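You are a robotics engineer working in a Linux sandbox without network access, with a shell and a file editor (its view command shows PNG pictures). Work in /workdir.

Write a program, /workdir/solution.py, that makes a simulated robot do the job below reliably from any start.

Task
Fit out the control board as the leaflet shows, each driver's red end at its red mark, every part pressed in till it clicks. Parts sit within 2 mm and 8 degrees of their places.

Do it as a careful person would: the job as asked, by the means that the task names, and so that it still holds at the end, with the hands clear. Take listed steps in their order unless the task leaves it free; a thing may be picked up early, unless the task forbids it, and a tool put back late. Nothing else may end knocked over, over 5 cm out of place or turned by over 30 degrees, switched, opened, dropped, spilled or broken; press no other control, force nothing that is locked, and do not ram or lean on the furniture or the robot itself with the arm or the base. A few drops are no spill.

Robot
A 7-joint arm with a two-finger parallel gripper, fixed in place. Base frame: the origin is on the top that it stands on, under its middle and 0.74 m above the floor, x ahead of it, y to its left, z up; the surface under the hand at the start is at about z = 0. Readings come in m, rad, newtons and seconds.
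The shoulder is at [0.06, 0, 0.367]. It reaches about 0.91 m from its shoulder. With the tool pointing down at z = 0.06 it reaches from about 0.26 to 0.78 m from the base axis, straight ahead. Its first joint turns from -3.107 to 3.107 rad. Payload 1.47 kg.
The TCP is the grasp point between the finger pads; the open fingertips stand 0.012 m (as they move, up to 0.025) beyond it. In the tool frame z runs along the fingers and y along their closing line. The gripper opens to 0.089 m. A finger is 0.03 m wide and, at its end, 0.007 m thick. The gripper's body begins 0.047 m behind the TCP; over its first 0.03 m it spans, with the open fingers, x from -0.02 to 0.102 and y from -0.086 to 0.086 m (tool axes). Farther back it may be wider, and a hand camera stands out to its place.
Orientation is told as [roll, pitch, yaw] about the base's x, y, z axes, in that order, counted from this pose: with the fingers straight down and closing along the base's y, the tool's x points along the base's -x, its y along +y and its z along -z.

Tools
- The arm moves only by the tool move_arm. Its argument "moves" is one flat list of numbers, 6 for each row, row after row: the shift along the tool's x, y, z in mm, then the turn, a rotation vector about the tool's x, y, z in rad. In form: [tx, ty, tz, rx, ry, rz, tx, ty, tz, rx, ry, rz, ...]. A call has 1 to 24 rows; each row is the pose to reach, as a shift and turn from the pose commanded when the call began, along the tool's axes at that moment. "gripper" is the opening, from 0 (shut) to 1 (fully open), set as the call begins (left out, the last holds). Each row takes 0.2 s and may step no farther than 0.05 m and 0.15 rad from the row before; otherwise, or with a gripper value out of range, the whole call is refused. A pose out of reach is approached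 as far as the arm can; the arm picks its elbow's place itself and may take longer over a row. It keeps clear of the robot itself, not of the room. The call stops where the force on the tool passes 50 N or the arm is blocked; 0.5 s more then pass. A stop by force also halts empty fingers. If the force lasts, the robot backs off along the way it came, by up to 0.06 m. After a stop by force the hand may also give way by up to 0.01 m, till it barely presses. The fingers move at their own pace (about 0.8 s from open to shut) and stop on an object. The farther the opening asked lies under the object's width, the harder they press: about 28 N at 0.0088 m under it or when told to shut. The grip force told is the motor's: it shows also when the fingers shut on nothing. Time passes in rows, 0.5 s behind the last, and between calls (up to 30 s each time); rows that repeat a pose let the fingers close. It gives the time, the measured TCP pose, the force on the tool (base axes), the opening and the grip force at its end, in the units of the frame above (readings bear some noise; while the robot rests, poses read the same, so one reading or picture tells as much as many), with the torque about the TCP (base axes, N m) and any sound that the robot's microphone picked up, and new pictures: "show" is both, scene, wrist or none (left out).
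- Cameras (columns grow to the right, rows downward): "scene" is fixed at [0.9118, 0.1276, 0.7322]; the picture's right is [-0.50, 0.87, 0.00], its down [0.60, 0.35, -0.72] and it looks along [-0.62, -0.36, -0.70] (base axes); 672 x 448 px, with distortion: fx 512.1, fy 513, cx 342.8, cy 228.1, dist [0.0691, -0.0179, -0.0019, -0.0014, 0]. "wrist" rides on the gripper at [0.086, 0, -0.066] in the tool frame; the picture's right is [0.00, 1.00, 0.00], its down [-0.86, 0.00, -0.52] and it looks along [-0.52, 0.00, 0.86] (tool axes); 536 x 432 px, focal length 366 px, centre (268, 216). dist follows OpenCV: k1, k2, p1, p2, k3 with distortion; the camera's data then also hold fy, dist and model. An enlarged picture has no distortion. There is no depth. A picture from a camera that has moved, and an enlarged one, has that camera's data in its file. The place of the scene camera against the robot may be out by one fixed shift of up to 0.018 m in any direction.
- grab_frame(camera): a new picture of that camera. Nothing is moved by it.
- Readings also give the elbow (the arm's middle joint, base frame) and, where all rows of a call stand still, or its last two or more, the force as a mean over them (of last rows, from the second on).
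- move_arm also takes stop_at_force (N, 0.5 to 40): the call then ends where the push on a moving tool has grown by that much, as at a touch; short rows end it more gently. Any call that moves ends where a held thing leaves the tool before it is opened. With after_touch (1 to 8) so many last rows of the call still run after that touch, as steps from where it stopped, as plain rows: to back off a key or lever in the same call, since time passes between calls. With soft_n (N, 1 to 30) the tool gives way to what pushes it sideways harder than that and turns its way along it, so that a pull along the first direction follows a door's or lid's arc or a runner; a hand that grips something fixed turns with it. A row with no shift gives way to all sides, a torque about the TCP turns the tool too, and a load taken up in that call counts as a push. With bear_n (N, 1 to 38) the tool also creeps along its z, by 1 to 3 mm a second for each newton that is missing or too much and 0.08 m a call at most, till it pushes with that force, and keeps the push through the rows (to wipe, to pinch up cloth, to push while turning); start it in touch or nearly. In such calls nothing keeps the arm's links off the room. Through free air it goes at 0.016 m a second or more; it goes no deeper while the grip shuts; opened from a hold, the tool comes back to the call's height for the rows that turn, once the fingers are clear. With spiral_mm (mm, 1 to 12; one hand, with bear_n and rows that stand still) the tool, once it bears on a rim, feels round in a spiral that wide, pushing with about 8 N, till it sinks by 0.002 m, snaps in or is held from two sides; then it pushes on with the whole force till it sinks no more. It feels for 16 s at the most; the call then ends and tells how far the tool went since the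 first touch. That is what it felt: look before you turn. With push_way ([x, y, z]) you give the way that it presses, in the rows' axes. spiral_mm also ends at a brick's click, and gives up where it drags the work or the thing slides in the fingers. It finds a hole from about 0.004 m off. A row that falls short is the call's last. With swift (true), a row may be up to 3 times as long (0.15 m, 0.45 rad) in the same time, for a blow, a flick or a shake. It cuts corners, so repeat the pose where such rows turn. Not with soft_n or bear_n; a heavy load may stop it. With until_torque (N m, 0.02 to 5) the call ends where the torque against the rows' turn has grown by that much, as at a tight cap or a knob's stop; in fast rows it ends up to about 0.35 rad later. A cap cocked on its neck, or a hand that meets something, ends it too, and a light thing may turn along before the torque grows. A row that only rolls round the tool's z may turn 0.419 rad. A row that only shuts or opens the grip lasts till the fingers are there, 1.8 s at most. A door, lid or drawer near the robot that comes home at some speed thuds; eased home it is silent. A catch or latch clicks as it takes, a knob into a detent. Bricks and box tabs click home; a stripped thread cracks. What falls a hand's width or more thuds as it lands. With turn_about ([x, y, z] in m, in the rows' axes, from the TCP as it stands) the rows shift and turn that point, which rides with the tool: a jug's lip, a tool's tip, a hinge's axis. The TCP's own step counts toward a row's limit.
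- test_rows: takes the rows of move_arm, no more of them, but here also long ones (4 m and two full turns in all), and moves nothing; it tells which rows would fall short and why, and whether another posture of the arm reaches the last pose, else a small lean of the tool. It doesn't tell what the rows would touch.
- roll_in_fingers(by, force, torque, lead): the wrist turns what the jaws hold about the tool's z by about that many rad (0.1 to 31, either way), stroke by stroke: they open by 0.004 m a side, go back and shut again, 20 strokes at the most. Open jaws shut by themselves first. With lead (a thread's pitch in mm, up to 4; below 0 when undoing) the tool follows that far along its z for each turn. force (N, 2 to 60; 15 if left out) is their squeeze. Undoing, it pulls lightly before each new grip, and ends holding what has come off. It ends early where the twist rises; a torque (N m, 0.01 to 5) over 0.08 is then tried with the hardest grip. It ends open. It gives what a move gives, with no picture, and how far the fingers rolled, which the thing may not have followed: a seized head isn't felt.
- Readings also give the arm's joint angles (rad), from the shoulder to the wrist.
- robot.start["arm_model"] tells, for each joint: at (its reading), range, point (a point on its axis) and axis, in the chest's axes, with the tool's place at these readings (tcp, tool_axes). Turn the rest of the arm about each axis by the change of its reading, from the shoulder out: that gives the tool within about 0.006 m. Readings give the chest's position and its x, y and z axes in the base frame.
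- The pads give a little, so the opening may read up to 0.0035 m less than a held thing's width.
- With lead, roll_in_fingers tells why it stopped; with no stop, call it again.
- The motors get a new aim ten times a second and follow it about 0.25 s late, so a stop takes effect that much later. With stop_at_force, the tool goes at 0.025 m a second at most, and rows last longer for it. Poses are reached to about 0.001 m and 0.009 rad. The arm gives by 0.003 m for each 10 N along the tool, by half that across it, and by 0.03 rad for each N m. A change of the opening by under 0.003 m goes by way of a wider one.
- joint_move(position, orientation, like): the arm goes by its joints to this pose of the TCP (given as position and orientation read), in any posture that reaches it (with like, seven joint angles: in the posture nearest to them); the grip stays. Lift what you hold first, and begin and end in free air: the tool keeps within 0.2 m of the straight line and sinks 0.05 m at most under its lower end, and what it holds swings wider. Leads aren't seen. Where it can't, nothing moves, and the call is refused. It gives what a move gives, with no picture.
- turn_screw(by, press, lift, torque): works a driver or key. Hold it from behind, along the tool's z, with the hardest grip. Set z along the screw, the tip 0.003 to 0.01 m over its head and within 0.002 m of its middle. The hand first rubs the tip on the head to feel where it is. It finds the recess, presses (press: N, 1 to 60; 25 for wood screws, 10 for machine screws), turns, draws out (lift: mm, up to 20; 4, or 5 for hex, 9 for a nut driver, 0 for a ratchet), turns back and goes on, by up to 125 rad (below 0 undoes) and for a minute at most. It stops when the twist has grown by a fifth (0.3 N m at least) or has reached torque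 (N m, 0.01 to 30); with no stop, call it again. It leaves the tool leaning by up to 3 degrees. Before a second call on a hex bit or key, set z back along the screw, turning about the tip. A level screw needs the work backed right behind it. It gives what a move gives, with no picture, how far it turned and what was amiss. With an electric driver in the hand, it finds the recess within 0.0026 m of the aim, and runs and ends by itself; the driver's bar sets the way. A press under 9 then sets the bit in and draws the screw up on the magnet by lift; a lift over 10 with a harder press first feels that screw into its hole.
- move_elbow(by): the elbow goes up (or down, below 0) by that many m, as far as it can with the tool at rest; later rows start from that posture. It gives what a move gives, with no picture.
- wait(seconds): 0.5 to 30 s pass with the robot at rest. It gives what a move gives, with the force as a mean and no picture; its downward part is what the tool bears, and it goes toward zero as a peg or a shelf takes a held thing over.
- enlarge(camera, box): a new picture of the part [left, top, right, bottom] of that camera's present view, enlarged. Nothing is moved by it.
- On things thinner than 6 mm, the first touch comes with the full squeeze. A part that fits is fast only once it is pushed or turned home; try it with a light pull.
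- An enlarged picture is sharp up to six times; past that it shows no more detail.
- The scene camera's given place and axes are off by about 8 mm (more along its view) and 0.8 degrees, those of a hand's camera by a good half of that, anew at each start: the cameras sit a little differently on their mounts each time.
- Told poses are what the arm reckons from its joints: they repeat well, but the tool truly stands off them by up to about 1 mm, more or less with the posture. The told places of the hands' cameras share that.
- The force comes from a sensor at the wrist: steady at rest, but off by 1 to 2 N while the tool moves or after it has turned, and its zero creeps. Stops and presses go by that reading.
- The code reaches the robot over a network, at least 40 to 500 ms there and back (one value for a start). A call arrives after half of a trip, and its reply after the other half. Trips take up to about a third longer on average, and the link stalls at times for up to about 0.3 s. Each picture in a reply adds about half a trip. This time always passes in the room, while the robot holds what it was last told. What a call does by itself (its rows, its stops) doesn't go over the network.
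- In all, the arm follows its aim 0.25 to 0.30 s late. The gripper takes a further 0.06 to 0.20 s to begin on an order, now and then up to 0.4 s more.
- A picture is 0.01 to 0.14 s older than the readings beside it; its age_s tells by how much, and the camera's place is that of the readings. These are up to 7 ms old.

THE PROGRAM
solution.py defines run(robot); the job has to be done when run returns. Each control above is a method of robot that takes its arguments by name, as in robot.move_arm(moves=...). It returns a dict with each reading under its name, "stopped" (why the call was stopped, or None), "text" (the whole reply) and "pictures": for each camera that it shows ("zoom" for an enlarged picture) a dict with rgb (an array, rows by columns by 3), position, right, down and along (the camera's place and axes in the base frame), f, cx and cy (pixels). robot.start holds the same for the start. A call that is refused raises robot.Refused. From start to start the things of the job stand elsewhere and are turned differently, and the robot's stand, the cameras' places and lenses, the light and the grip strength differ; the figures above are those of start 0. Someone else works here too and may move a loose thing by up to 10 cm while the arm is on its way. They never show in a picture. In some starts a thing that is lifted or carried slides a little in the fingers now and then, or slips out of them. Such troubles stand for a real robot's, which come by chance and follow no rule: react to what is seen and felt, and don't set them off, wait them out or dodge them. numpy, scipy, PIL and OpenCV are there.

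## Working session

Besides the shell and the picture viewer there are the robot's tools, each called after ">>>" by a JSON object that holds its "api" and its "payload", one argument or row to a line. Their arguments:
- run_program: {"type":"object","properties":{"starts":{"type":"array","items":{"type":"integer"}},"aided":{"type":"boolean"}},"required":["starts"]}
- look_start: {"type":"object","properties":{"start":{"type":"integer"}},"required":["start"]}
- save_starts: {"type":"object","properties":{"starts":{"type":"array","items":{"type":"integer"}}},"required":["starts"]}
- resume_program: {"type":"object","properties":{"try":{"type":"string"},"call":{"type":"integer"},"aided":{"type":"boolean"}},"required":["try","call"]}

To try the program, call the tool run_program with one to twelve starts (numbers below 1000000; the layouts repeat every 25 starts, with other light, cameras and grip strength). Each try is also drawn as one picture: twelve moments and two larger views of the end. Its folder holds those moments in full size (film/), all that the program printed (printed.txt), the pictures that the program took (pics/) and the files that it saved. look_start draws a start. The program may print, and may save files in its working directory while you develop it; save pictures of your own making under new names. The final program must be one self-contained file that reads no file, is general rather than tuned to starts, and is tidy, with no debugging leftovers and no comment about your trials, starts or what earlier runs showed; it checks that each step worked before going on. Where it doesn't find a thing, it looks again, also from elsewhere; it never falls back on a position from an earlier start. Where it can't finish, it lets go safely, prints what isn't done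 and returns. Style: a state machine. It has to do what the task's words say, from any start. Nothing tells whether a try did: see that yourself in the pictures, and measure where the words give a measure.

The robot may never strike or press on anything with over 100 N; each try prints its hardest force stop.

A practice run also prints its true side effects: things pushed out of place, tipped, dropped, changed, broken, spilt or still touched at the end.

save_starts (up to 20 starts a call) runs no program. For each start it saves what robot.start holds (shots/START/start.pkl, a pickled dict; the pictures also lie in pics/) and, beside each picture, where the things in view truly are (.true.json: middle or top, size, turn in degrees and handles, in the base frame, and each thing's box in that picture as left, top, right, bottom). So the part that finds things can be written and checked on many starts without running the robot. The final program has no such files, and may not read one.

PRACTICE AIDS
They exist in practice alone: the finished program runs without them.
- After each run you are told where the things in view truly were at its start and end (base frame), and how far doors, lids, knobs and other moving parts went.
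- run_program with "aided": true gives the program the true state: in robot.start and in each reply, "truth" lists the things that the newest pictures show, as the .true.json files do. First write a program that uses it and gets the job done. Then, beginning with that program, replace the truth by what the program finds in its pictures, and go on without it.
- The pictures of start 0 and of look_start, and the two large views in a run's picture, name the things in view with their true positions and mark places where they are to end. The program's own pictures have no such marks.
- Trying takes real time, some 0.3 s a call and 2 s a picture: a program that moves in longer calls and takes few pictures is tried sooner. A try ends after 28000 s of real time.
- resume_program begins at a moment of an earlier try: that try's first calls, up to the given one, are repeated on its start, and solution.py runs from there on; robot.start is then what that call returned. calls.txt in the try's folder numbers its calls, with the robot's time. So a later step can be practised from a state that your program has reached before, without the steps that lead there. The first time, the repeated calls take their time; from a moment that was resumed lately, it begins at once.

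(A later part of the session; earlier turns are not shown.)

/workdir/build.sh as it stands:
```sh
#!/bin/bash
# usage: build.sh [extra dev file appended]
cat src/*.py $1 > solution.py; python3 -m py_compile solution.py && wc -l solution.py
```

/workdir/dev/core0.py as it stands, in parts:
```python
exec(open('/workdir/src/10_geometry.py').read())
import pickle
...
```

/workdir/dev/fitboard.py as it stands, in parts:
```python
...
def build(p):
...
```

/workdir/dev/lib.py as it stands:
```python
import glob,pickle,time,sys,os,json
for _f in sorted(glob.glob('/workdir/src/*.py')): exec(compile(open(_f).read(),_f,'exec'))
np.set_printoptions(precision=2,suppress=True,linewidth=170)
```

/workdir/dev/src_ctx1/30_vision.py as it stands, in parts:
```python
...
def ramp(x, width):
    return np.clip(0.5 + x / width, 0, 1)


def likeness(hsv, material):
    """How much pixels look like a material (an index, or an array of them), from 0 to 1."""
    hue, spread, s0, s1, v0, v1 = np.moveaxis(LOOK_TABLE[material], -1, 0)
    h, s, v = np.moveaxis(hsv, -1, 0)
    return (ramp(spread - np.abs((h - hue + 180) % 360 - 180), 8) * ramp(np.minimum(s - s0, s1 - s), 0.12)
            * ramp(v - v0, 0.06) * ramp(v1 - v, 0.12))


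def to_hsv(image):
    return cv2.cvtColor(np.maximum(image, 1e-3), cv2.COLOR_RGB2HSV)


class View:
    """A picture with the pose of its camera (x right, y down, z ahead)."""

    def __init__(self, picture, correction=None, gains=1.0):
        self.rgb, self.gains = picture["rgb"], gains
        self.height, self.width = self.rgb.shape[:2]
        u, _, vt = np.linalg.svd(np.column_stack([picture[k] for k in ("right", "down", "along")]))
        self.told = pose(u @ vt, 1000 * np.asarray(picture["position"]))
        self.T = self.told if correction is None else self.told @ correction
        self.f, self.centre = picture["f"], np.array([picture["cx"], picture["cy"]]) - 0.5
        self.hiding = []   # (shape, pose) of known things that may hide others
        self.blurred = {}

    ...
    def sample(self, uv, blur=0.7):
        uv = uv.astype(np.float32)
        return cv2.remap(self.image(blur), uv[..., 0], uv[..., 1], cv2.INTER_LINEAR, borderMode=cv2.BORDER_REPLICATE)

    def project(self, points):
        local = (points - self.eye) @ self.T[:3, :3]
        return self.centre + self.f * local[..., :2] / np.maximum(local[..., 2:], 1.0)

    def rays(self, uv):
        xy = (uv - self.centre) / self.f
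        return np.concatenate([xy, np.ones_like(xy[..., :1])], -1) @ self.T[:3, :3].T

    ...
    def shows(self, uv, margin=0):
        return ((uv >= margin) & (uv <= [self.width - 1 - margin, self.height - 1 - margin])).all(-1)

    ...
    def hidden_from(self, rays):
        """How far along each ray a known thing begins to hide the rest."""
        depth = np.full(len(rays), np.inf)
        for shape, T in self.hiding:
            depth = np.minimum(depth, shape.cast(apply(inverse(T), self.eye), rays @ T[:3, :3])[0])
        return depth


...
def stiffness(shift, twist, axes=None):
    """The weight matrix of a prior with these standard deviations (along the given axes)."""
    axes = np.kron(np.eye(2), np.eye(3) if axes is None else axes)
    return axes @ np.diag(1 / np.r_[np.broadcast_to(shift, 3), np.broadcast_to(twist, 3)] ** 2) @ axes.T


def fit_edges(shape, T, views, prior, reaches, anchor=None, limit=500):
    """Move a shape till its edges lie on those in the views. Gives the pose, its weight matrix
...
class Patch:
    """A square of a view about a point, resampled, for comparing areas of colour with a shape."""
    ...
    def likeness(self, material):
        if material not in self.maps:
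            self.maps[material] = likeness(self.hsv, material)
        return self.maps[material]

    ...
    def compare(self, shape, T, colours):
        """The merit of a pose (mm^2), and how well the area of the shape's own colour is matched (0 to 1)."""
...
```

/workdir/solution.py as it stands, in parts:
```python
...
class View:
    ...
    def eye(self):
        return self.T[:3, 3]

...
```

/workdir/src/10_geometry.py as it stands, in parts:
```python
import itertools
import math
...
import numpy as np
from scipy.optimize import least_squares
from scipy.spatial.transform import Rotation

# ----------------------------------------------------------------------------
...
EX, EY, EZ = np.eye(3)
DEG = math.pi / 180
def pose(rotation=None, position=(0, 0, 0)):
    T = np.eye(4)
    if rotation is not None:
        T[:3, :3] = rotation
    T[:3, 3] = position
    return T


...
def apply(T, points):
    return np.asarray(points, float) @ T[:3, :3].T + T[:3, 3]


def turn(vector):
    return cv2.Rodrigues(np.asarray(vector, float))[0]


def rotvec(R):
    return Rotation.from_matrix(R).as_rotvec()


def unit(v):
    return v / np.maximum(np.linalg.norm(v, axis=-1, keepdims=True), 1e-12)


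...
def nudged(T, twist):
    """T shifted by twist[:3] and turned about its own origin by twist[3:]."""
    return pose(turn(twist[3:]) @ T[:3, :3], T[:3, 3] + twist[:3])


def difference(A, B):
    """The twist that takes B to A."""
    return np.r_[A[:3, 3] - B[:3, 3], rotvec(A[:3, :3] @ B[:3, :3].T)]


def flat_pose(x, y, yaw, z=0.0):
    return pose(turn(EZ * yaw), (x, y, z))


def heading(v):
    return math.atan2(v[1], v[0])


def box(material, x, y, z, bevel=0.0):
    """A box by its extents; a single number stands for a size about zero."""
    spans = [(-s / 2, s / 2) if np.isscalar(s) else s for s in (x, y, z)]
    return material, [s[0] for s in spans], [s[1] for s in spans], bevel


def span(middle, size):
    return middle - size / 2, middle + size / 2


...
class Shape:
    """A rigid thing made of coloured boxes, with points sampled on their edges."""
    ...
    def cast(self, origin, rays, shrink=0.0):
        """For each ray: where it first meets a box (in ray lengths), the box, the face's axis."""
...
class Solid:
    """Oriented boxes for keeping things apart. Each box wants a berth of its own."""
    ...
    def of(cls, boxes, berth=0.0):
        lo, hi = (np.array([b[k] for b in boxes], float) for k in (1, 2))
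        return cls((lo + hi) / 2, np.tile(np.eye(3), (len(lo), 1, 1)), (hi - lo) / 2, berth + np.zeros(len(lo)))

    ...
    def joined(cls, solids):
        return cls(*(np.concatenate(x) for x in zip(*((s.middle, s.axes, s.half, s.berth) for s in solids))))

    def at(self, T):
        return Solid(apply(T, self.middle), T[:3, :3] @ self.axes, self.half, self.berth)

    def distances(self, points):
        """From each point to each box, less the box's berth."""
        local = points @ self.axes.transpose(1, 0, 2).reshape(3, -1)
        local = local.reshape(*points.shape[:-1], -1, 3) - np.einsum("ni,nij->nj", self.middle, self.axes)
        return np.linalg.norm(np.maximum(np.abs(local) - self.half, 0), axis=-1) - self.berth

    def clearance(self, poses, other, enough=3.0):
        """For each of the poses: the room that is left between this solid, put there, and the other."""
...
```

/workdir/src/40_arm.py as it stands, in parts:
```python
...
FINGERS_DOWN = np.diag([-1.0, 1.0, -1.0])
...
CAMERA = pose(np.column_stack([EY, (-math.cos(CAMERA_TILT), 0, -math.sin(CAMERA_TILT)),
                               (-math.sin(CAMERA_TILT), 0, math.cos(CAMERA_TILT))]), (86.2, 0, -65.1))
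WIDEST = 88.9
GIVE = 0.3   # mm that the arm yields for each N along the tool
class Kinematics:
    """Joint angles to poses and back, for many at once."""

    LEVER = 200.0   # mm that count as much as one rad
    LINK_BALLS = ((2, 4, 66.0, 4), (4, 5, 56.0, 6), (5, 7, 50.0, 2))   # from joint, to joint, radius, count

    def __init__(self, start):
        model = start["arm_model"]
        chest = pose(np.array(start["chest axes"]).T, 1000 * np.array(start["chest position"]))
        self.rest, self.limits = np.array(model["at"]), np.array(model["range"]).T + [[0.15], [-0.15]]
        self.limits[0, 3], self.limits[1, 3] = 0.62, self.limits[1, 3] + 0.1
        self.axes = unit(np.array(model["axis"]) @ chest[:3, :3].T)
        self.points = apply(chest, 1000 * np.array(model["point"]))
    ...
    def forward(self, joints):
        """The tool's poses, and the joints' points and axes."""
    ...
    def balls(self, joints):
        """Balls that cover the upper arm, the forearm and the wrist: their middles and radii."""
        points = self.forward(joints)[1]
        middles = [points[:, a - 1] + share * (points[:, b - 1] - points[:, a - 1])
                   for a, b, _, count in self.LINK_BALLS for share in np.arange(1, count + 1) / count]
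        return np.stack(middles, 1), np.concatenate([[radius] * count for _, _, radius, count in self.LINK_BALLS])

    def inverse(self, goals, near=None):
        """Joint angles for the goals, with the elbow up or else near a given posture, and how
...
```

View /workdir/tmp/a.png

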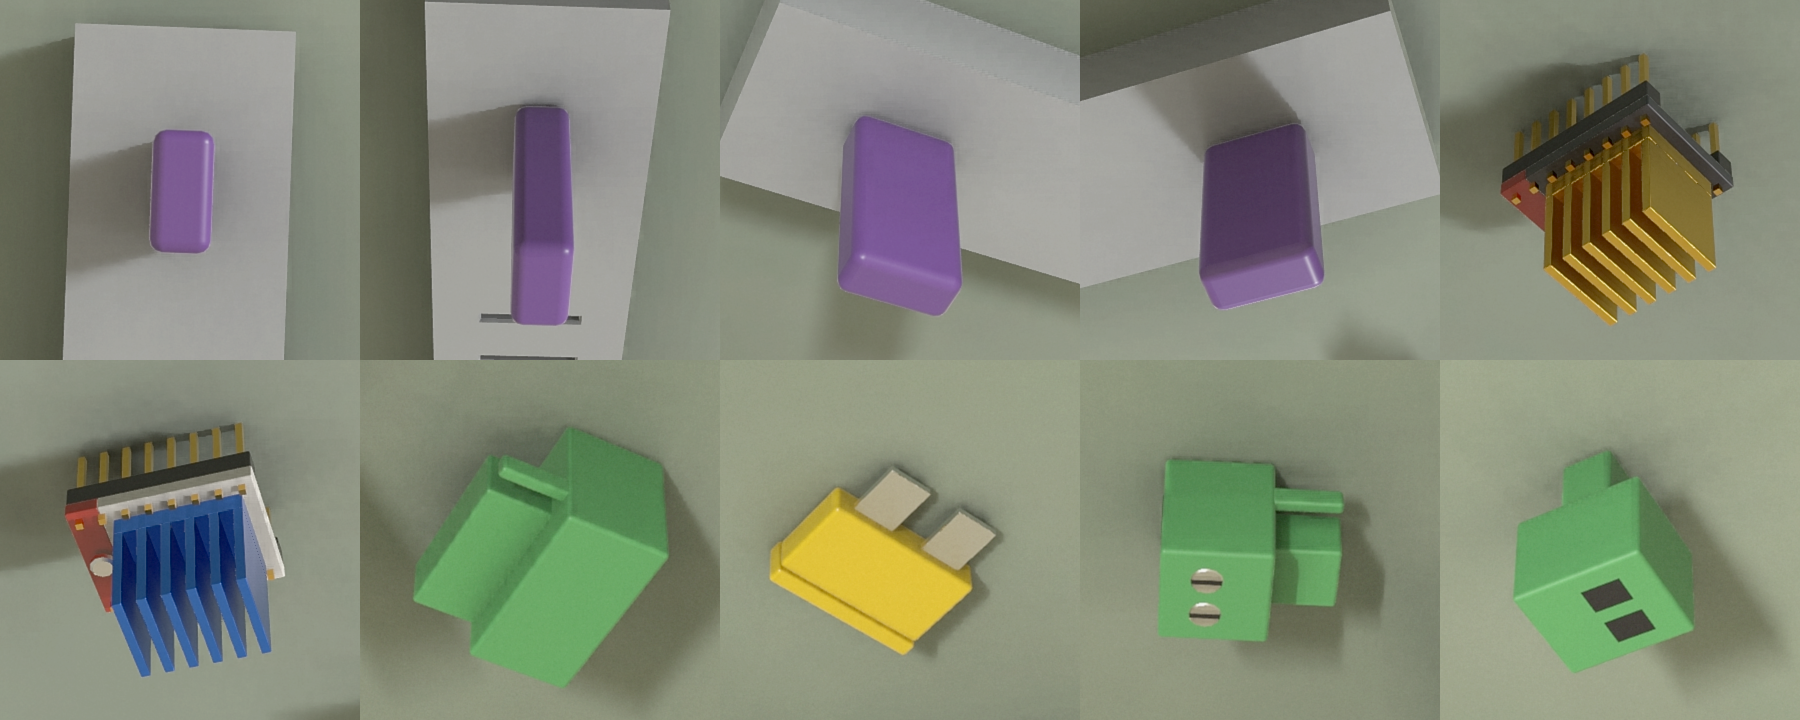

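```bash
cd /workdir
python3 - <<'E'
s=open('src/10_geometry.py').read()
s=s.replace("from scipy.optimize import least_squares\n","from scipy.optimize import least_squares\nfrom scipy.spatial import ConvexHull\n")
s=s.replace('''def heading(v):''','''def aligning(a, b):
    """The least turn that takes the direction a to b."""
    axis = np.cross(a, b)
    if np.linalg.norm(axis) < 1e-6:
        axis = 1e-6 * np.cross(a, np.eye(3)[np.abs(a).argmin()])
    return turn(unit(axis) * math.acos(np.clip(a @ b, -1, 1)))


def heading(v):''')
open('src/10_geometry.py','w').write(s)
E
cat > src/20_models.py <<'E'

# ----------------------------------------------------------------------------
# The things: their looks and measures.
# ----------------------------------------------------------------------------

# Hue and its tolerance (degrees), range of saturation, range of brightness,
# all after the picture has been balanced on the table top.
LOOKS = {
    "none": (0, 400, 9, 9, 9, 9),
    "blue": (220, 19, 0.45, 9, 0.04, 9),
    "gold": (38, 18, 0.52, 9, 0.08, 9),
    "red": (2, 14, 0.45, 9, 0.10, 9),
    "yellow": (47, 11, 0.55, 9, 0.15, 9),
    "green": (122, 23, 0.34, 9, 0.10, 9),
    "orange": (24, 12, 0.58, 9, 0.12, 9),
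    "purple": (278, 28, 0.30, 9, 0.08, 9),
    "teal": (193, 13, 0.40, 9, 0.06, 9),
    "pcb": (125, 45, 0.24, 9, -9, 0.50),
    "white": (0, 400, -9, 0.25, 0.58, 9),
    "black": (0, 400, -9, 0.32, -9, 0.30),
    "metal": (0, 400, -9, 0.45, -9, 9),
    "grey": (0, 400, -9, 0.10, 0.15, 9),
    "paper": (25, 38, -9, 0.30, 0.35, 9),
    "hole": (0, 400, -9, 9, -9, 0.10),
}
MATERIALS = list(LOOKS)
LOOK_TABLE = np.array(list(LOOKS.values()), np.float32)
COLOURED = LOOK_TABLE[:, 1] < 30
TABLE_COLOUR = np.array([0.47, 0.50, 0.41], np.float32)
FILM = 0.02   # the thickness given to prints and labels


class Kind:
    """A sort of thing: what it looks like, and the room that it takes."""

    def __init__(self, name, boxes, solid=None, berth=0.8, spacing=1.0):
        self.name, self.shape = name, Shape(boxes, spacing)
        self.solid = Solid.of(solid or [b for b in boxes if min(np.subtract(b[2], b[1])) > 2 * FILM], berth)
        self.colours = tuple(m for m in dict.fromkeys(self.shape.material) if COLOURED[m])


class PartKind(Kind):
    """A part for the board. Its frame lies in the face that meets the socket, z up.

    handles: (number of a box of the solid, axis along which the fingers close, cost of using it).
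    """

    def __init__(self, name, boxes, solid, handles, symmetric=False):
        super().__init__(name, boxes, solid, spacing=0.7)
        self.handles, self.symmetric = handles, symmetric
        self.points = self.shape.corners.reshape(-1, 3)
        self.foot = -self.shape.low[2]   # how far it reaches into its socket
        volumes = np.prod(self.shape.hi - self.shape.lo, axis=1)
        self.centroid = np.average((self.shape.lo + self.shape.hi) / 2, axis=0, weights=volumes)
        self.rests = []   # (pose on a level top, angle by which it may be tipped), upright first
        for down in sorted(np.unique(ConvexHull(self.points).equations[:, :3].round(3), axis=0), key=lambda n: n[2]):
            R = aligning(unit(down), -EZ)
            points, centroid = self.points @ R.T, R @ self.centroid
            floor = points[:, 2].min()
            outline = cv2.convexHull(points[points[:, 2] < floor + 0.1, :2].astype(np.float32))
            margin = cv2.pointPolygonTest(outline, tuple(centroid[:2]), True)
            if margin > 0.3 and all(R[2] @ other[2, :3] < 0.997 for other, _ in self.rests):
                self.rests.append((pose(R, (*-centroid[:2], -floor)), math.atan2(margin, centroid[2] - floor)))

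    def lowest(self, T):
        return apply(T, self.points)[:, 2].min()


def driver(name, sink, pcb):
    boxes = [box(sink, 11.0, (-8.6, 5.35), (4.1, 6.0)),
             box(pcb, 15.2, (-10.15, 6.6), (2.5, 4.1), 0.15), box("red", 15.2, (6.6, 10.15), (2.5, 4.1), 0.15)]
    boxes += [box(sink, 11.0, span(-1.63 + (k - 2.5) * 2.59, 1.0), (6.0, 17.2), 0.1) for k in range(6)]
    for x in (-6.35, 6.35):
        boxes.append(box("black", span(x, 2.5), 20.3, (0, 2.5), 0.15))
        boxes += [box("gold", span(x, 0.72), span((k - 3.5) * 2.54, 0.72), (-6.1, 0)) for k in range(8)]
    solid = [box(sink, 11.0, (-8.6, 5.35), (4.1, 17.2)), box(pcb, 15.2, 20.3, (0, 4.1)),
             box("gold", 13.4, 18.5, (-6.1, 0))]
    return PartKind(name, boxes, solid, [(0, 0, 0.0), (0, 1, 0.1), (1, 0, 0.5), (1, 1, 0.5)])


def fuse(name, colour):
    boxes = [box(colour, 18.95, 4.33, (0, 10.0), 0.4), box(colour, 18.95, 5.27, (10.0, 12.2), 0.4),
             box("metal", span(-4.62, 5.2), 0.7, (-6.5, 0)), box("metal", span(4.62, 5.2), 0.7, (-6.5, 0))]
    solid = [box(colour, 18.95, 4.6, (0, 12.2)), box("metal", 14.5, 0.7, (-6.5, 0))]
    return PartKind(name, boxes, solid, [(0, 0, 0.0), (0, 1, 0.0)], symmetric=True)


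def plug(name, poles):
    half = 1.5 + 2.54 * poles
    boxes = [box("green", 2 * half, (-8.08, 6.97), (0, 12.0), 0.6),
             box("green", (1.04 - half, half - 3.8), 5.92, (-7.45, 0), 0.3),
             box("green", (half - 1.68, half - 0.19), (0.9, 3.1), (-7.45, 0), 0.3)]
    solid = list(boxes)
    for x in (np.arange(poles) - (poles - 1) / 2) * 5.08:
        boxes.append(box("black", span(x, 3.3), span(1.1, 4.5), (12.0, 12.0 + FILM)))
        boxes.append(box("metal", span(x, 3.2), (-8.08 - FILM, -8.08), span(7.0, 3.2)))
    return PartKind(name, boxes, solid, [(0, 0, 0.0), (0, 1, 0.0)])


def relay():
    boxes = [box("orange", 29.0, 13.0, (0, 16.5), 0.6), box("metal", span(-8.0, 0.8), 6.3, (-6.5, 0)),
             box("metal", span(7.0, 6.3), 0.8, (-6.5, 0))]
    return PartKind("relay", boxes, list(boxes), [(0, 1, 0.0), (0, 0, 0.2)])


def stick():
    boxes = [box("purple", 18.0, 9.0, (0, 34.0), 1.8), box("metal", 12.0, 4.5, (-10.0, 0))]
    return PartKind("stick", boxes, boxes, [(0, 1, 0.0), (0, 0, 0.2)], symmetric=True)


AXIS_DRIVER, EXTRUDER_DRIVER = driver("axis driver", "blue", "white"), driver("extruder driver", "gold", "black")
RED_FUSE, YELLOW_FUSE = fuse("red fuse", "red"), fuse("yellow fuse", "yellow")
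NARROW_PLUG, WIDE_PLUG = plug("narrow plug", 2), plug("wide plug", 4)
RELAY, STICK = relay(), stick()
PART_KINDS = (AXIS_DRIVER, EXTRUDER_DRIVER, RED_FUSE, YELLOW_FUSE, NARROW_PLUG, WIDE_PLUG, RELAY, STICK)

# The board's frame lies on the table under its middle: x from socket X to E1, y toward the red marks.
PCB_TOP = 10.8


class Socket:
    """A place on the board: the part that it takes, and the pose that the part has in it."""

    def __init__(self, name, kind, x, y, size, material, holes):
        self.name, self.kind, top = name, kind, PCB_TOP + size[2]
        self.seat = pose(position=(x, y, top))
        self.boxes = [box(material, span(x, size[0]), span(y, size[1]), (PCB_TOP, top))]
        self.boxes += [box("hole", span(x + dx, wide), span(y + dy, deep), (top, top + FILM))
                       for dx, dy, wide, deep in holes]


def driver_socket(name, kind, x):
    return Socket(name, kind, x, 26.8, (18.1, 24.1, 8.3), "black", [(dx, 0, 2.35, 20.0) for dx in (-6.35, 6.35)])


def fuse_socket(name, kind, x):
    return Socket(name, kind, x, -5.86, (22.1, 9.25, 9.9), "black", [(0, 0, 16.0, 2.0)])


def plug_socket(name, kind, x):
    half = kind.shape.high[0]
    return Socket(name, kind, x, -35.74, (2 * half + 4.3, 11.13, 10.96), "green",
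                  [(-1.39, 0, 2 * half - 3.32, 7.17), (half - 0.88, 1.8, 2.85, 3.4)])


# In the order of the leaflet's steps.
SOCKETS = (
    driver_socket("X", AXIS_DRIVER, -58), driver_socket("Y", AXIS_DRIVER, -29), driver_socket("Z", AXIS_DRIVER, 0),
    driver_socket("E0", EXTRUDER_DRIVER, 29), driver_socket("E1", EXTRUDER_DRIVER, 58),
    fuse_socket("20 A", YELLOW_FUSE, -24), fuse_socket("10 A", RED_FUSE, -58),
    plug_socket("HOT END", NARROW_PLUG, -16), plug_socket("FAN", NARROW_PLUG, 17),
    plug_socket("24 V IN", WIDE_PLUG, -55),
    Socket("RELAY", RELAY, 55, -34.73, (31.1, 15.0, 7.9), "black", [(-7.9, 0, 2.2, 8.0), (7.0, 0, 8.0, 2.2)]),
    Socket("USB", STICK, 58, -9.72, (16.1, 8.9, 12.9), "metal", [(0, 0, 13.5, 6.0)]),
)


def board():
    def label(colour, x, y):
        return box(colour, span(x, 18.1), y, (PCB_TOP, PCB_TOP + FILM))

    rim = (0, PCB_TOP + 1.1)
    boxes = [box("pcb", 162.8, 106.8, (0, PCB_TOP)), box("black", span(16, 14), span(-5.9, 14), (0, PCB_TOP + 1.5))]
    boxes += [b for socket in SOCKETS for b in socket.boxes]
    for k, x in enumerate(range(-58, 59, 29)):
        boxes += [label("blue" if k < 3 else "yellow", x, (7.55, 14.75)), label("red", x, (38.85, 45.0))]
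    boxes += [label("red", -58, (-18.36, -11.19)), label("yellow", -24, (-18.36, -11.19))]
    for side in (-1, 1):
        boxes += [box("teal", 172, span(side * 55.7, 4.6), rim, 0.7), box("teal", span(side * 83.7, 4.6), 106.8, rim, 0.7),
                  box("teal", span(side * 97, 22), 23.8, (0, 4.3), 0.7)]
    solid = [b for b in boxes if min(np.subtract(b[2], b[1])) > 2 * FILM]
    solid += [box("metal", span(x, 7), span(48.5, 7), (0, PCB_TOP + 11)) for x in (-43.5, -14.5, 14.5, 43.5)]
    solid += [box("metal", span(x, 11), 11, (0, 8)) for x in (-99, 99)]
    solid += [box("metal", span(x, 6), span(y, 6), (0, PCB_TOP + 2.5)) for x in (-75, 75) for y in (-47, 47)]
    solid += [box("metal", span(32, 10), span(-5.9, 5), (0, PCB_TOP + 4))]
    return Kind("board", boxes, solid, spacing=1.5)


BOARD = board()
RACK_TOP = 15.0
RACK = Kind("rack", [box("grey", 160, 38, (0, RACK_TOP))], spacing=2.0)

# The leaflet's frame lies in the middle of its foot, z up its face, which leans back.
LEAFLET_LEAN = pose(turn(-EX * 26.8 * DEG))
LEAFLET = Kind("leaflet", [box("paper", 420, (0, 1), (0, 297))], [box("paper", 420, (0, 170), (0, 297))],
               berth=5.0, spacing=6.0)

# What tells a thing from above: a material at some height, in rectangles (weight, x, y) that add up.
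FOOTPRINTS = {
    BOARD: ("teal", PCB_TOP, [(-0.3, 200, 144), (1.3, 174, 118), (-1.15, 158, 102), (0.6, (86, 108), 24),
                              (0.6, (-108, -86), 24)]),
    RACK: ("grey", RACK_TOP, [(-0.6, 180, 58), (1.6, 160, 38)]),
    LEAFLET: ("paper", 0.0, [(-0.7, 480, 40), (1.7, 420, (0, 20))]),
}

# In the base frame: the robot's own plate, foot, column and pole.
STAND = Kind("stand", [box("black", (-125, 150), (-140, 215), (72, 102)), box("grey", span(60, 150), 150, (0, 72)),
                       box("white", span(60, 130), 130, (102, 430)), box("black", span(-80, 60), span(150, 60), (0, 1200))],
             berth=4.0, spacing=50.0)

# In the board's frame: the part of the bench that belongs to this job. The arm stays inside FENCE.
WORK_AREA = np.array([[-430, -300], [520, 300]])
FENCE = Kind("fence", [box("none", 3000, (390, 500), (0, 1500)), box("none", (610, 700), 3000, (0, 1500))], spacing=1e3)


def fingertip(opening):
    """How far the fingertips stand beyond the TCP; they swing on an arc."""
    return 25.2 - 55 + math.sqrt(55 ** 2 - min(opening / 2 - 8.5, 36) ** 2)


@functools.lru_cache(maxsize=None)
def hand(opening):
    """The gripper with its camera, in the tool's frame."""
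    inner, tip = opening / 2, fingertip(opening)
    fingers, berths = [], []
    for side in (-1, 1):
        for x, outer, z, berth in ((30, 6, (-38, 0), 0.0), (17, 15, (-45, -6), 0.0), (26, 24, (-72, -38), 1.0),
                                   (14, 52, (-95, -53), 1.5)):
            fingers.append(box("black", x, sorted((side * inner, side * (inner + outer))), np.add(z, tip)))
            berths.append(berth)
    body = [box("white", 50, 102, (-80, -46)), box("white", 76, 104, (-200, -80)), box("black", (-57, -30), 35, (-115, -75)),
            box("black", (70, 92), 28, (-84, -52)), box("black", (90, 103), 28, (-84, -59)),
            box("black", (30, 80), 14, (-128, -70))]
    kind = Kind("hand", fingers, fingers + body, berth=np.r_[berths, [2.5] * len(body)], spacing=100.0)
    return kind
E
sed -i 's/^import itertools/import functools\nimport itertools/' src/10_geometry.py
cat > tmp/t.py <<'E'
exec(open('dev/lib.py').read())
for k in PART_KINDS:
    print(k.name,k.centroid,[(round(math.acos(np.clip(T[2,2],-1,1))/DEG),T[2,:2].round(1).tolist(),round(a/DEG)) for T,a in k.rests])
print(len(BOARD.shape.lo),len(BOARD.solid.half),fingertip(88.9),fingertip(0))
E
python3 tmp/t.py
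```

```text
axis driver [-0.   -0.92  6.47] [(0, [0.0, 0.0], 28), (97, [-0.0, 1.0], 21), (99, [1.0, 0.0], 26), (99, [-1.0, 0.0], 26), (110, [0.0, -0.9], 32), (180, [-0.0, 0.0], 27)]
extruder driver [-0.   -0.92  6.47] [(0, [0.0, 0.0], 28), (97, [-0.0, 1.0], 21), (99, [1.0, 0.0], 26), (99, [-1.0, 0.0], 26), (110, [0.0, -0.9], 32), (180, [-0.0, 0.0], 27)]
red fuse [0.   0.   5.87] [(0, [0.0, 0.0], 2), (87, [0.0, 1.0], 60), (87, [0.0, -1.0], 60), (90, [1.0, 0.0], 14), (90, [-1.0, 0.0], 14), (180, [-0.0, 0.0], 23)]
yellow fuse [0.   0.   5.87] [(0, [0.0, 0.0], 2), (87, [0.0, 1.0], 60), (87, [0.0, -1.0], 60), (90, [1.0, 0.0], 14), (90, [-1.0, 0.0], 14), (180, [-0.0, 0.0], 23)]
narrow plug [-0.13 -0.46  4.63] [(0, [0.0, 0.0], 12), (50, [-0.6, 0.5], 3), (56, [0.0, 0.8], 3), (90, [0.0, 1.0], 31), (90, [1.0, 0.0], 36), (90, [0.0, -1.0], 32), (90, [-1.0, 0.0], 35), (180, [0.0, 0.0], 22)]
wide plug [-0.17 -0.45  4.39] [(0, [0.0, 0.0], 12), (56, [0.0, 0.8], 5), (90, [0.0, 1.0], 30), (90, [1.0, 0.0], 21), (90, [0.0, -1.0], 31), (90, [-1.0, 0.0], 20), (180, [0.0, 0.0], 8)]
relay [-0.01  0.    8.13] [(0, [0.0, 0.0], 8), (47, [0.7, 0.0], 14), (56, [-0.8, 0.0], 5), (90, [1.0, 0.0], 24), (90, [0.0, 1.0], 51), (90, [0.0, -1.0], 51), (90, [-1.0, 0.0], 24), (180, [-0.0, 0.0], 38)]
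stick [ 0.    0.   15.04] [(0, [0.0, 0.0], 5), (90, [1.0, 0.0], 27), (90, [0.0, 1.0], 63), (90, [0.0, -1.0], 63), (90, [-1.0, 0.0], 27), (180, [-0.0, 0.0], 13)]
53 31 11.824481978758602 24.539212360872508
```

```bash
cd /workdir; python3 - <<'E'
s=open('src/40_arm.py').read()
s=s.replace("LINK_BALLS = ((2, 4, 66.0, 4), (4, 5, 56.0, 6), (5, 7, 50.0, 2))","LINK_BALLS = ((2, 4, 75.0, 1), (4, 5, 56.0, 6), (5, 7, 50.0, 2))")
s=s.replace("Balls that cover the upper arm, the forearm","Balls that cover the elbow, the forearm")
s+='''

class Trouble(Exception):
    """A step did not work."""


class Arm:
    """The robot's controls, in this program's units."""

    def __init__(self, robot):
        self.robot, self.kinematics = robot, Kinematics(robot.start)
        self.note(robot.start)
        self.aim = self.tool   # the commanded pose
        self.asked = WIDEST    # the commanded opening

    def note(self, reply):
        R = Rotation.from_euler("xyz", reply["orientation"]).as_matrix() @ FINGERS_DOWN
        self.tool = pose(R, 1000 * np.array(reply["position"]))
        self.joints, self.opening = np.array(reply["joint angles"]), 1000 * reply["gripper_width"]
        self.force, self.stopped, self.text = np.array(reply["ft_force"]), reply["stopped"], reply["text"]

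    def rows(self, poses):
        local = [inverse(self.aim) @ T for T in poses]
        return [float(x) for T in local for x in np.r_[T[:3, 3], rotvec(T[:3, :3])]]

    def slide(self, *goals, step=20.0, **options):
        """Go through the goals in straight lines, step mm to a row. Tells whether it got there."""
        path = [self.aim]
        for goal in goals:
            start, twist = path[-1], difference(goal, path[-1])
            count = math.ceil(max(np.linalg.norm(twist[:3]) / step, np.linalg.norm(twist[3:]) / 0.08, 1e-3))
            path += [nudged(start, twist * (k + 1) / count) for k in range(count)]
        for first in range(1, len(path), 24):
            piece = path[first:first + 24]
            self.note(self.robot.move_arm(moves=self.rows(piece), **options))
            if self.stopped:
                self.aim = self.reached_on(path[first - 1:first + 24])
                return False
            self.aim = piece[-1]
        if np.linalg.norm(self.aim[:3, 3] - self.tool[:3, 3]) > 3 + 1.5 * GIVE * np.linalg.norm(self.force):
            self.aim = self.tool
            return False
        return True

    def reached_on(self, path):
        """The place on a path that the tool has come to."""
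        fine = [nudged(a, difference(b, a) * share) for a, b in zip(path, path[1:]) for share in np.linspace(0, 1, 11)]
        nearest = min(fine, key=lambda T: np.linalg.norm(T[:3, 3] - self.tool[:3, 3]))
        return nearest if np.linalg.norm(nearest[:3, 3] - self.tool[:3, 3]) < 2.5 else self.tool

    def swing(self, goal, joints):
        """Go by the joints. Tells whether the robot took the order."""
        angles = Rotation.from_matrix(goal[:3, :3] @ FINGERS_DOWN).as_euler("xyz")
        try:
            self.note(self.robot.joint_move(position=(goal[:3, 3] / 1000).tolist(), orientation=angles.tolist(),
                                            like=joints.tolist()))
        except self.robot.Refused:
            return False
        self.aim = self.tool if self.stopped else goal
        if self.stopped or np.linalg.norm(goal[:3, 3] - self.tool[:3, 3]) > 6:
            raise Trouble(f"the arm did not get through ({self.stopped})")
        return True

    def grip(self, opening):
        if abs(opening - self.asked) > 0.5:
            self.asked = min(opening, WIDEST)
            self.note(self.robot.move_arm(moves=[0.0] * 18, gripper=self.asked / WIDEST))
            for _ in range(3):
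                before = self.opening
                if abs(before - self.asked) < 1.0:
                    break
                self.rest()
                if abs(self.opening - before) < 0.5:
                    break

    def rest(self):
        self.note(self.robot.wait(seconds=0.5))
'''
open('src/40_arm.py','w').write(s)

s=open('src/20_models.py').read()
s=s.replace('box("white", span(60, 130), 130, (102, 430))','box("white", span(60, 104), 104, (102, 330))')
s=s.replace('''    kind = Kind("hand", fingers, fingers + body, berth=np.r_[berths, [2.5] * len(body)], spacing=100.0)
    return kind
''','''    return Kind("hand", fingers, fingers + body, berth=np.r_[berths, [2.5] * len(body)], spacing=100.0)
''')
open('src/20_models.py','w').write(s)
E
cat > src/50_world.py <<'E'

# ----------------------------------------------------------------------------
# What is known of the bench, and moving through it.
# ----------------------------------------------------------------------------

TALL, LOW = 280.0, 55.0   # nothing on the bench is higher than the first, no loose thing higher than the second


class Thing:
    def __init__(self, kind, T):
        self.kind, self.T = kind, T

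    @property
    def middle(self):
        return apply(self.T, self.kind.shape.middle)


class World:
    def __init__(self, arm):
        self.arm, self.stand = arm, Thing(STAND, np.eye(4))
        self.board = self.leaflet = None
        self.racks, self.loose, self.strays = [], [], []
        self.seated = {}       # socket: part
        self.held = None       # a part, with its pose in the tool's frame
        self.unknown = TALL    # below this height there may be things that have not been seen

    def things(self, *without):
        every = [self.stand, self.board, self.leaflet, *self.racks, *self.loose, *self.strays, *self.seated.values()]
        return [t for t in every if t is not None and t not in without]

    def obstacles(self, *without):
        solids = [t.kind.solid.at(t.T) for t in self.things(*without)]
        solids.append(Solid.of([box("none", 4000, 4000, (-100, self.unknown))], 0.3))
        if self.board:
            solids.append(FENCE.solid.at(self.board.T))
        return Solid.joined(solids)

    def hand(self):
        """The hand as it is now, with what it holds."""
        solids = [hand(round(self.arm.opening)).solid]
        return Solid.joined(solids + ([self.held.kind.solid.at(self.held.T)] if self.held else []))

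    def arm_clearance(self, joints, obstacles):
        middles, radii = self.arm.kinematics.balls(joints)
        return (obstacles.distances(middles).min(2) - radii).min(1)

    def postures(self, poses, obstacles):
        """Joint angles for the poses and how awkward they are; infinitely so where the arm has no room."""
        joints, awkward = self.arm.kinematics.inverse(poses)
        return joints, np.where(self.arm_clearance(joints, obstacles) > 5, awkward, np.inf)

    def passable(self, start, end, moving, obstacles):
        """Whether there is room on the way from one posture to another; less will do near the ends."""
        count = int(np.abs(end - start) @ (700, 700, 500, 500, 250, 250, 110) / 12) + 3
        joints = np.linspace(start, end, min(count, 160))
        poses = self.arm.kinematics.forward(joints)[0]
        room = np.minimum(moving.clearance(poses, obstacles, 15.0), self.arm_clearance(joints, obstacles))
        way = np.r_[0, np.linalg.norm(np.diff(poses[:, :3, 3], axis=0), axis=1).cumsum()]
        return (room > np.minimum(12, np.minimum(room[0] + 0.1 * way, room[-1] + 0.1 * (way[-1] - way))) - 1).all()

    def aloft(self, joints):
        """This posture, and postures ever higher above it and nearer to the middle of the arm's reach."""
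        kinematics, found = self.arm.kinematics, [joints]
        T = kinematics.forward(joints[None])[0][0]
        radial = (T[:3, 3] - kinematics.points[0]) * [1, 1, 0]
        inward = unit(radial) * np.clip(np.linalg.norm(radial), 330, 500) - radial
        upright = rotvec(aligning(T[:3, 2], -EZ))
        for rise, share in ((40, 0), (90, 0.3), (180, 0.6), (max(380 - T[2, 3], 190), 1)):
            goal = nudged(T, np.r_[rise * EZ + share * inward, share * upright])
            (higher,), (awkward,) = kinematics.inverse(goal[None], near=found[-1])
            if np.isfinite(awkward):
                found.append(higher)
        return found

    def route(self, end):
        """The lowest free way to a posture, as a list of postures; None if there is none."""
        start, moving, obstacles = self.arm.joints, self.hand(), self.obstacles()
        if self.passable(start, end, moving, obstacles):
            return [end]
        ladders = []
        for rungs in (self.aloft(start), self.aloft(end)):
            ladders.append(rungs[:1])
            for rung in rungs[1:]:
                if self.passable(ladders[-1][-1], rung, moving, obstacles):
                    ladders[-1].append(rung)
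        up, down = ladders
        for i, k in sorted(itertools.product(range(len(up)), range(len(down))), key=sum)[1:]:
            if self.passable(up[i], down[k], moving, obstacles):
                way, short = [start] + up[1:i + 1] + down[k::-1], []
                while len(way) > 1:
                    skip = next((n for n in range(len(way) - 1, 1, -1)
                                 if self.passable(way[0], way[n], moving, obstacles)), 1)
                    short.append(way[skip])
                    way = way[skip:]
                return short
        return None

    def travel(self, goal, joints):
        """Take the tool to a pose, in the given posture. Tells whether a way was found."""
        way = self.route(joints)
        return way is not None and all(self.swing(q, goal if q is way[-1] else None) for q in way)

    def swing(self, joints, goal=None, splits=2):
        arm = self.arm
        if arm.swing(arm.kinematics.forward(joints[None])[0][0] if goal is None else goal, joints):
            return True
        return splits > 0 and self.swing((arm.joints + joints) / 2, None, splits - 1) and self.swing(joints, goal, splits - 1)
E
python3 - <<'E'
s=open('/workdir/src/30_vision.py').read()
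s=s.replace('''        self.hiding = []   # (shape, pose) of known things that may hide others
''','''        self.tool = self.told @ inverse(CAMERA)
        self.hiding = []   # known things that may hide others
''')
s=s.replace('''        depth = np.full(len(rays), np.inf)
        for shape, T in self.hiding:
            depth = np.minimum(depth, shape.cast(apply(inverse(T), self.eye), rays @ T[:3, :3])[0])
        return depth
''','''        return first_hit(self.hiding, self.eye, rays)

    def sees(self, points, margin=0):
        """Which of the points are in the picture and not behind a known thing."""
        seen = self.shows(self.project(points), margin)
        seen[seen] = self.hidden_from(points[seen] - self.eye) > 1
        return seen
''')
s=s.replace('''class View:''','''def first_hit(things, eye, rays):
    """How far, in its own lengths, each ray goes before it meets one of the things."""
    depth, directions = np.full(len(rays), np.inf), unit(rays)
    for thing in things:
        shape, offset = thing.kind.shape, thing.middle - eye
        near = np.flatnonzero(offset @ offset - np.maximum(directions @ offset, 0) ** 2 < shape.radius ** 2)
        if len(near):
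            hits = shape.cast(apply(inverse(thing.T), eye), rays[near] @ thing.T[:3, :3])[0]
            depth[near] = np.minimum(depth[near], hits)
    return depth


class View:''')
s+='''

def find_footprints(kind, views, centre, reach, yaws, cell=3.0):
    """Places where the views, laid flat, show the footprint of a kind: (score, pose), the best first."""
    material, level, rectangles = FOOTPRINTS[kind]
    steps = np.arange(-reach, reach + 1, cell)
    grid = np.stack([*np.meshgrid(steps + centre[0], steps + centre[1]), np.full((len(steps),) * 2, level)], -1)
    total, count = np.zeros((2, len(steps), len(steps)), np.float32)
    for view in views:
        seen = view.sees(grid, 2)
        total += seen * (2 * likeness(to_hsv(view.sample(view.project(grid), 1.0)), MATERIALS.index(material)) - 1)
        count += seen
    evidence = total / np.maximum(count, 1)
    spans = [(weight, *box(material, x, y, 0)[1:3]) for weight, x, y in rectangles]
    size = round(max(np.linalg.norm(np.maximum(np.abs(lo), np.abs(hi))) for _, lo, hi in spans) / cell)
    offsets = np.stack(np.meshgrid(*[np.arange(-size, size + 1) * cell] * 2), -1)
    scores = []
    for yaw in yaws:
        local = offsets @ turn(EZ * yaw)[:2, :2]
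        template = sum(weight * ramp(np.minimum(local - lo[:2], hi[:2] - local).min(-1), cell) for weight, lo, hi in spans)
        template /= np.abs(template).sum()
        scores.append(cv2.filter2D(evidence, -1, template.astype(np.float32), borderType=cv2.BORDER_CONSTANT))
    best, which = np.max(scores, 0), np.argmax(scores, 0)
    peaks = np.argwhere(best >= cv2.dilate(best, np.ones((9, 9), np.uint8)))
    peaks = sorted(map(tuple, peaks), key=lambda p: -best[p])[:12]
    return [(best[p], flat_pose(*grid[p][:2], yaws[which[p]])) for p in peaks]


def distinct(candidates, count, apart):
    """The best of these (merit, pose) whose orientations lie apart."""
    kept = []
    for merit, T in sorted(candidates, key=lambda c: -c[0]):
        if all(np.sum(T[:3, :3] * other[:3, :3]) < 1 + 2 * math.cos(apart) for _, other in kept):
            kept.append((merit, T))
            if len(kept) == count:
                break
    return kept


class Match:
    """A pose of a part that has been fitted to a view, and how well it suits."""

    def __init__(self, kind, T, view, prior, reaches, anchor=None, limit=500, patch=None):
        self.kind = kind
        self.T, self.weight, self.support = fit_edges(kind.shape, T, [view], prior, reaches, anchor, limit)
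        patch = patch or Patch(view, apply(self.T, kind.shape.middle), kind.shape.radius + 3, 0.3)
        self.area, self.overlap = patch.compare(kind.shape, self.T, kind.colours)
        self.quality = self.overlap * (0.5 + 0.5 * self.support)
        self.merit = self.area + 150 * self.support


def recognise(kind, view, middle, orientations):
    """The pose, near a point and near one of the orientations, in which a part suits the view best."""
    shape = kind.shape
    coarse, fine = (Patch(view, middle, shape.radius + 11, cell) for cell in (0.8, 0.35))
    tries = [coarse.slide(shape, pose(R, middle - R @ shape.middle), kind.colours) for R in orientations]
    prior = stiffness((1.5, 1.5, 5.0), 0.12, view.T[:3, :3])
    rough = [Match(kind, T, view, prior, (1.5, 0.8), limit=120, patch=fine) for _, T in distinct(tries, 12, 0.3)]
    best = distinct([(m.merit, m.T) for m in rough], 4, 0.2)
    return max((Match(kind, T, view, prior, (1.0, 0.6, 0.35), patch=fine) for _, T in best), key=lambda m: m.merit)
'''
open('/workdir/src/30_vision.py','w').write(s)
E
cat > tmp/t.py <<'E'
exec(open('dev/lib.py').read())
for s in range(30):
    st=pickle.load(open(f'shots/{s}/start.pkl','rb')); p=st['pictures']['scene']
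    g=TABLE_COLOUR.mean()/np.median(p['rgb'])*255
    v=View(p,None,g); t=time.time()
    f=find_footprints(BOARD,[v],(60,0),700,np.arange(0,180,7.5)*DEG,4.0)
    print(s,[(round(float(a),2),T[:2,3].astype(int).tolist(),round(heading(T[:3,0])/DEG)) for a,T in f[:2]],round(time.time()-t,1))
E
python3 tmp/t.py
```

```text
0 [(0.45, [348, -276], 0), (0.28, [376, -304], 90)] 0.4
1 [(0.22, [316, 68], 135), (0.12, [240, -12], 135)] 0.3
2 [(0.16, [428, -160], 135), (0.15, [312, -40], 135)] 0.3
3 [(0.18, [276, 224], 90), (0.14, [304, 256], 0)] 0.3
4 [(0.51, [456, 108], 45), (0.3, [492, 108], 135)] 0.3
5 [(0.45, [224, -444], 90), (0.35, [252, -416], 0)] 0.3
6 [(0.36, [360, 36], 45), (0.25, [400, 36], 135)] 0.3
7 [(0.61, [260, 320], 90), (0.22, [288, 292], 0)] 0.3
8 [(0.43, [256, 248], 90), (0.25, [284, 276], 0)] 0.3
9 [(0.53, [436, 52], 45), (0.2, [436, 12], 135)] 0.3
10 [(0.46, [532, -144], 135), (0.29, [532, -104], 45)] 0.3
11 [(0.44, [376, -140], 135), (0.29, [416, -140], 45)] 0.3
12 [(0.19, [432, -56], 135), (0.12, [684, -652], 0)] 0.3
13 [(0.46, [516, -112], 135), (0.2, [556, -112], 45)] 0.3
14 [(0.35, [244, 156], 90), (0.21, [272, 180], 0)] 0.3
15 [(0.44, [428, -144], 135), (0.24, [428, -104], 45)] 0.3
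16 [(0.29, [284, -84], 45), (0.22, [324, -84], 135)] 0.3
17 [(0.49, [252, -360], 90), (0.17, [284, -332], 0)] 0.3
18 [(0.35, [404, -40], 135), (0.15, [444, -40], 45)] 0.3
19 [(0.53, [280, 360], 90), (0.3, [304, 388], 0)] 0.3
20 [(0.3, [516, -224], 135), (0.11, [456, 488], 128)] 0.3
21 [(0.35, [484, -172], 135), (0.23, [408, -248], 135)] 0.3
22 [(0.36, [532, -124], 135), (0.18, [452, -200], 135)] 0.3
23 [(0.58, [168, -424], 90), (0.19, [196, -452], 0)] 0.3
24 [(0.47, [424, 120], 45), (0.31, [464, 124], 135)] 0.3
25 [(0.75, [348, -240], 0), (0.3, [372, -268], 90)] 0.3
26 [(0.37, [316, 76], 135), (0.15, [316, 116], 45)] 0.3
27 [(0.2, [416, -164], 135), (0.11, [216, 500], 52)] 0.3
28 [(0.39, [268, 220], 90), (0.27, [296, 248], 0)] 0.3
29 [(0.3, [432, 116], 45), (0.19, [432, 156], 135)] 0.3
```

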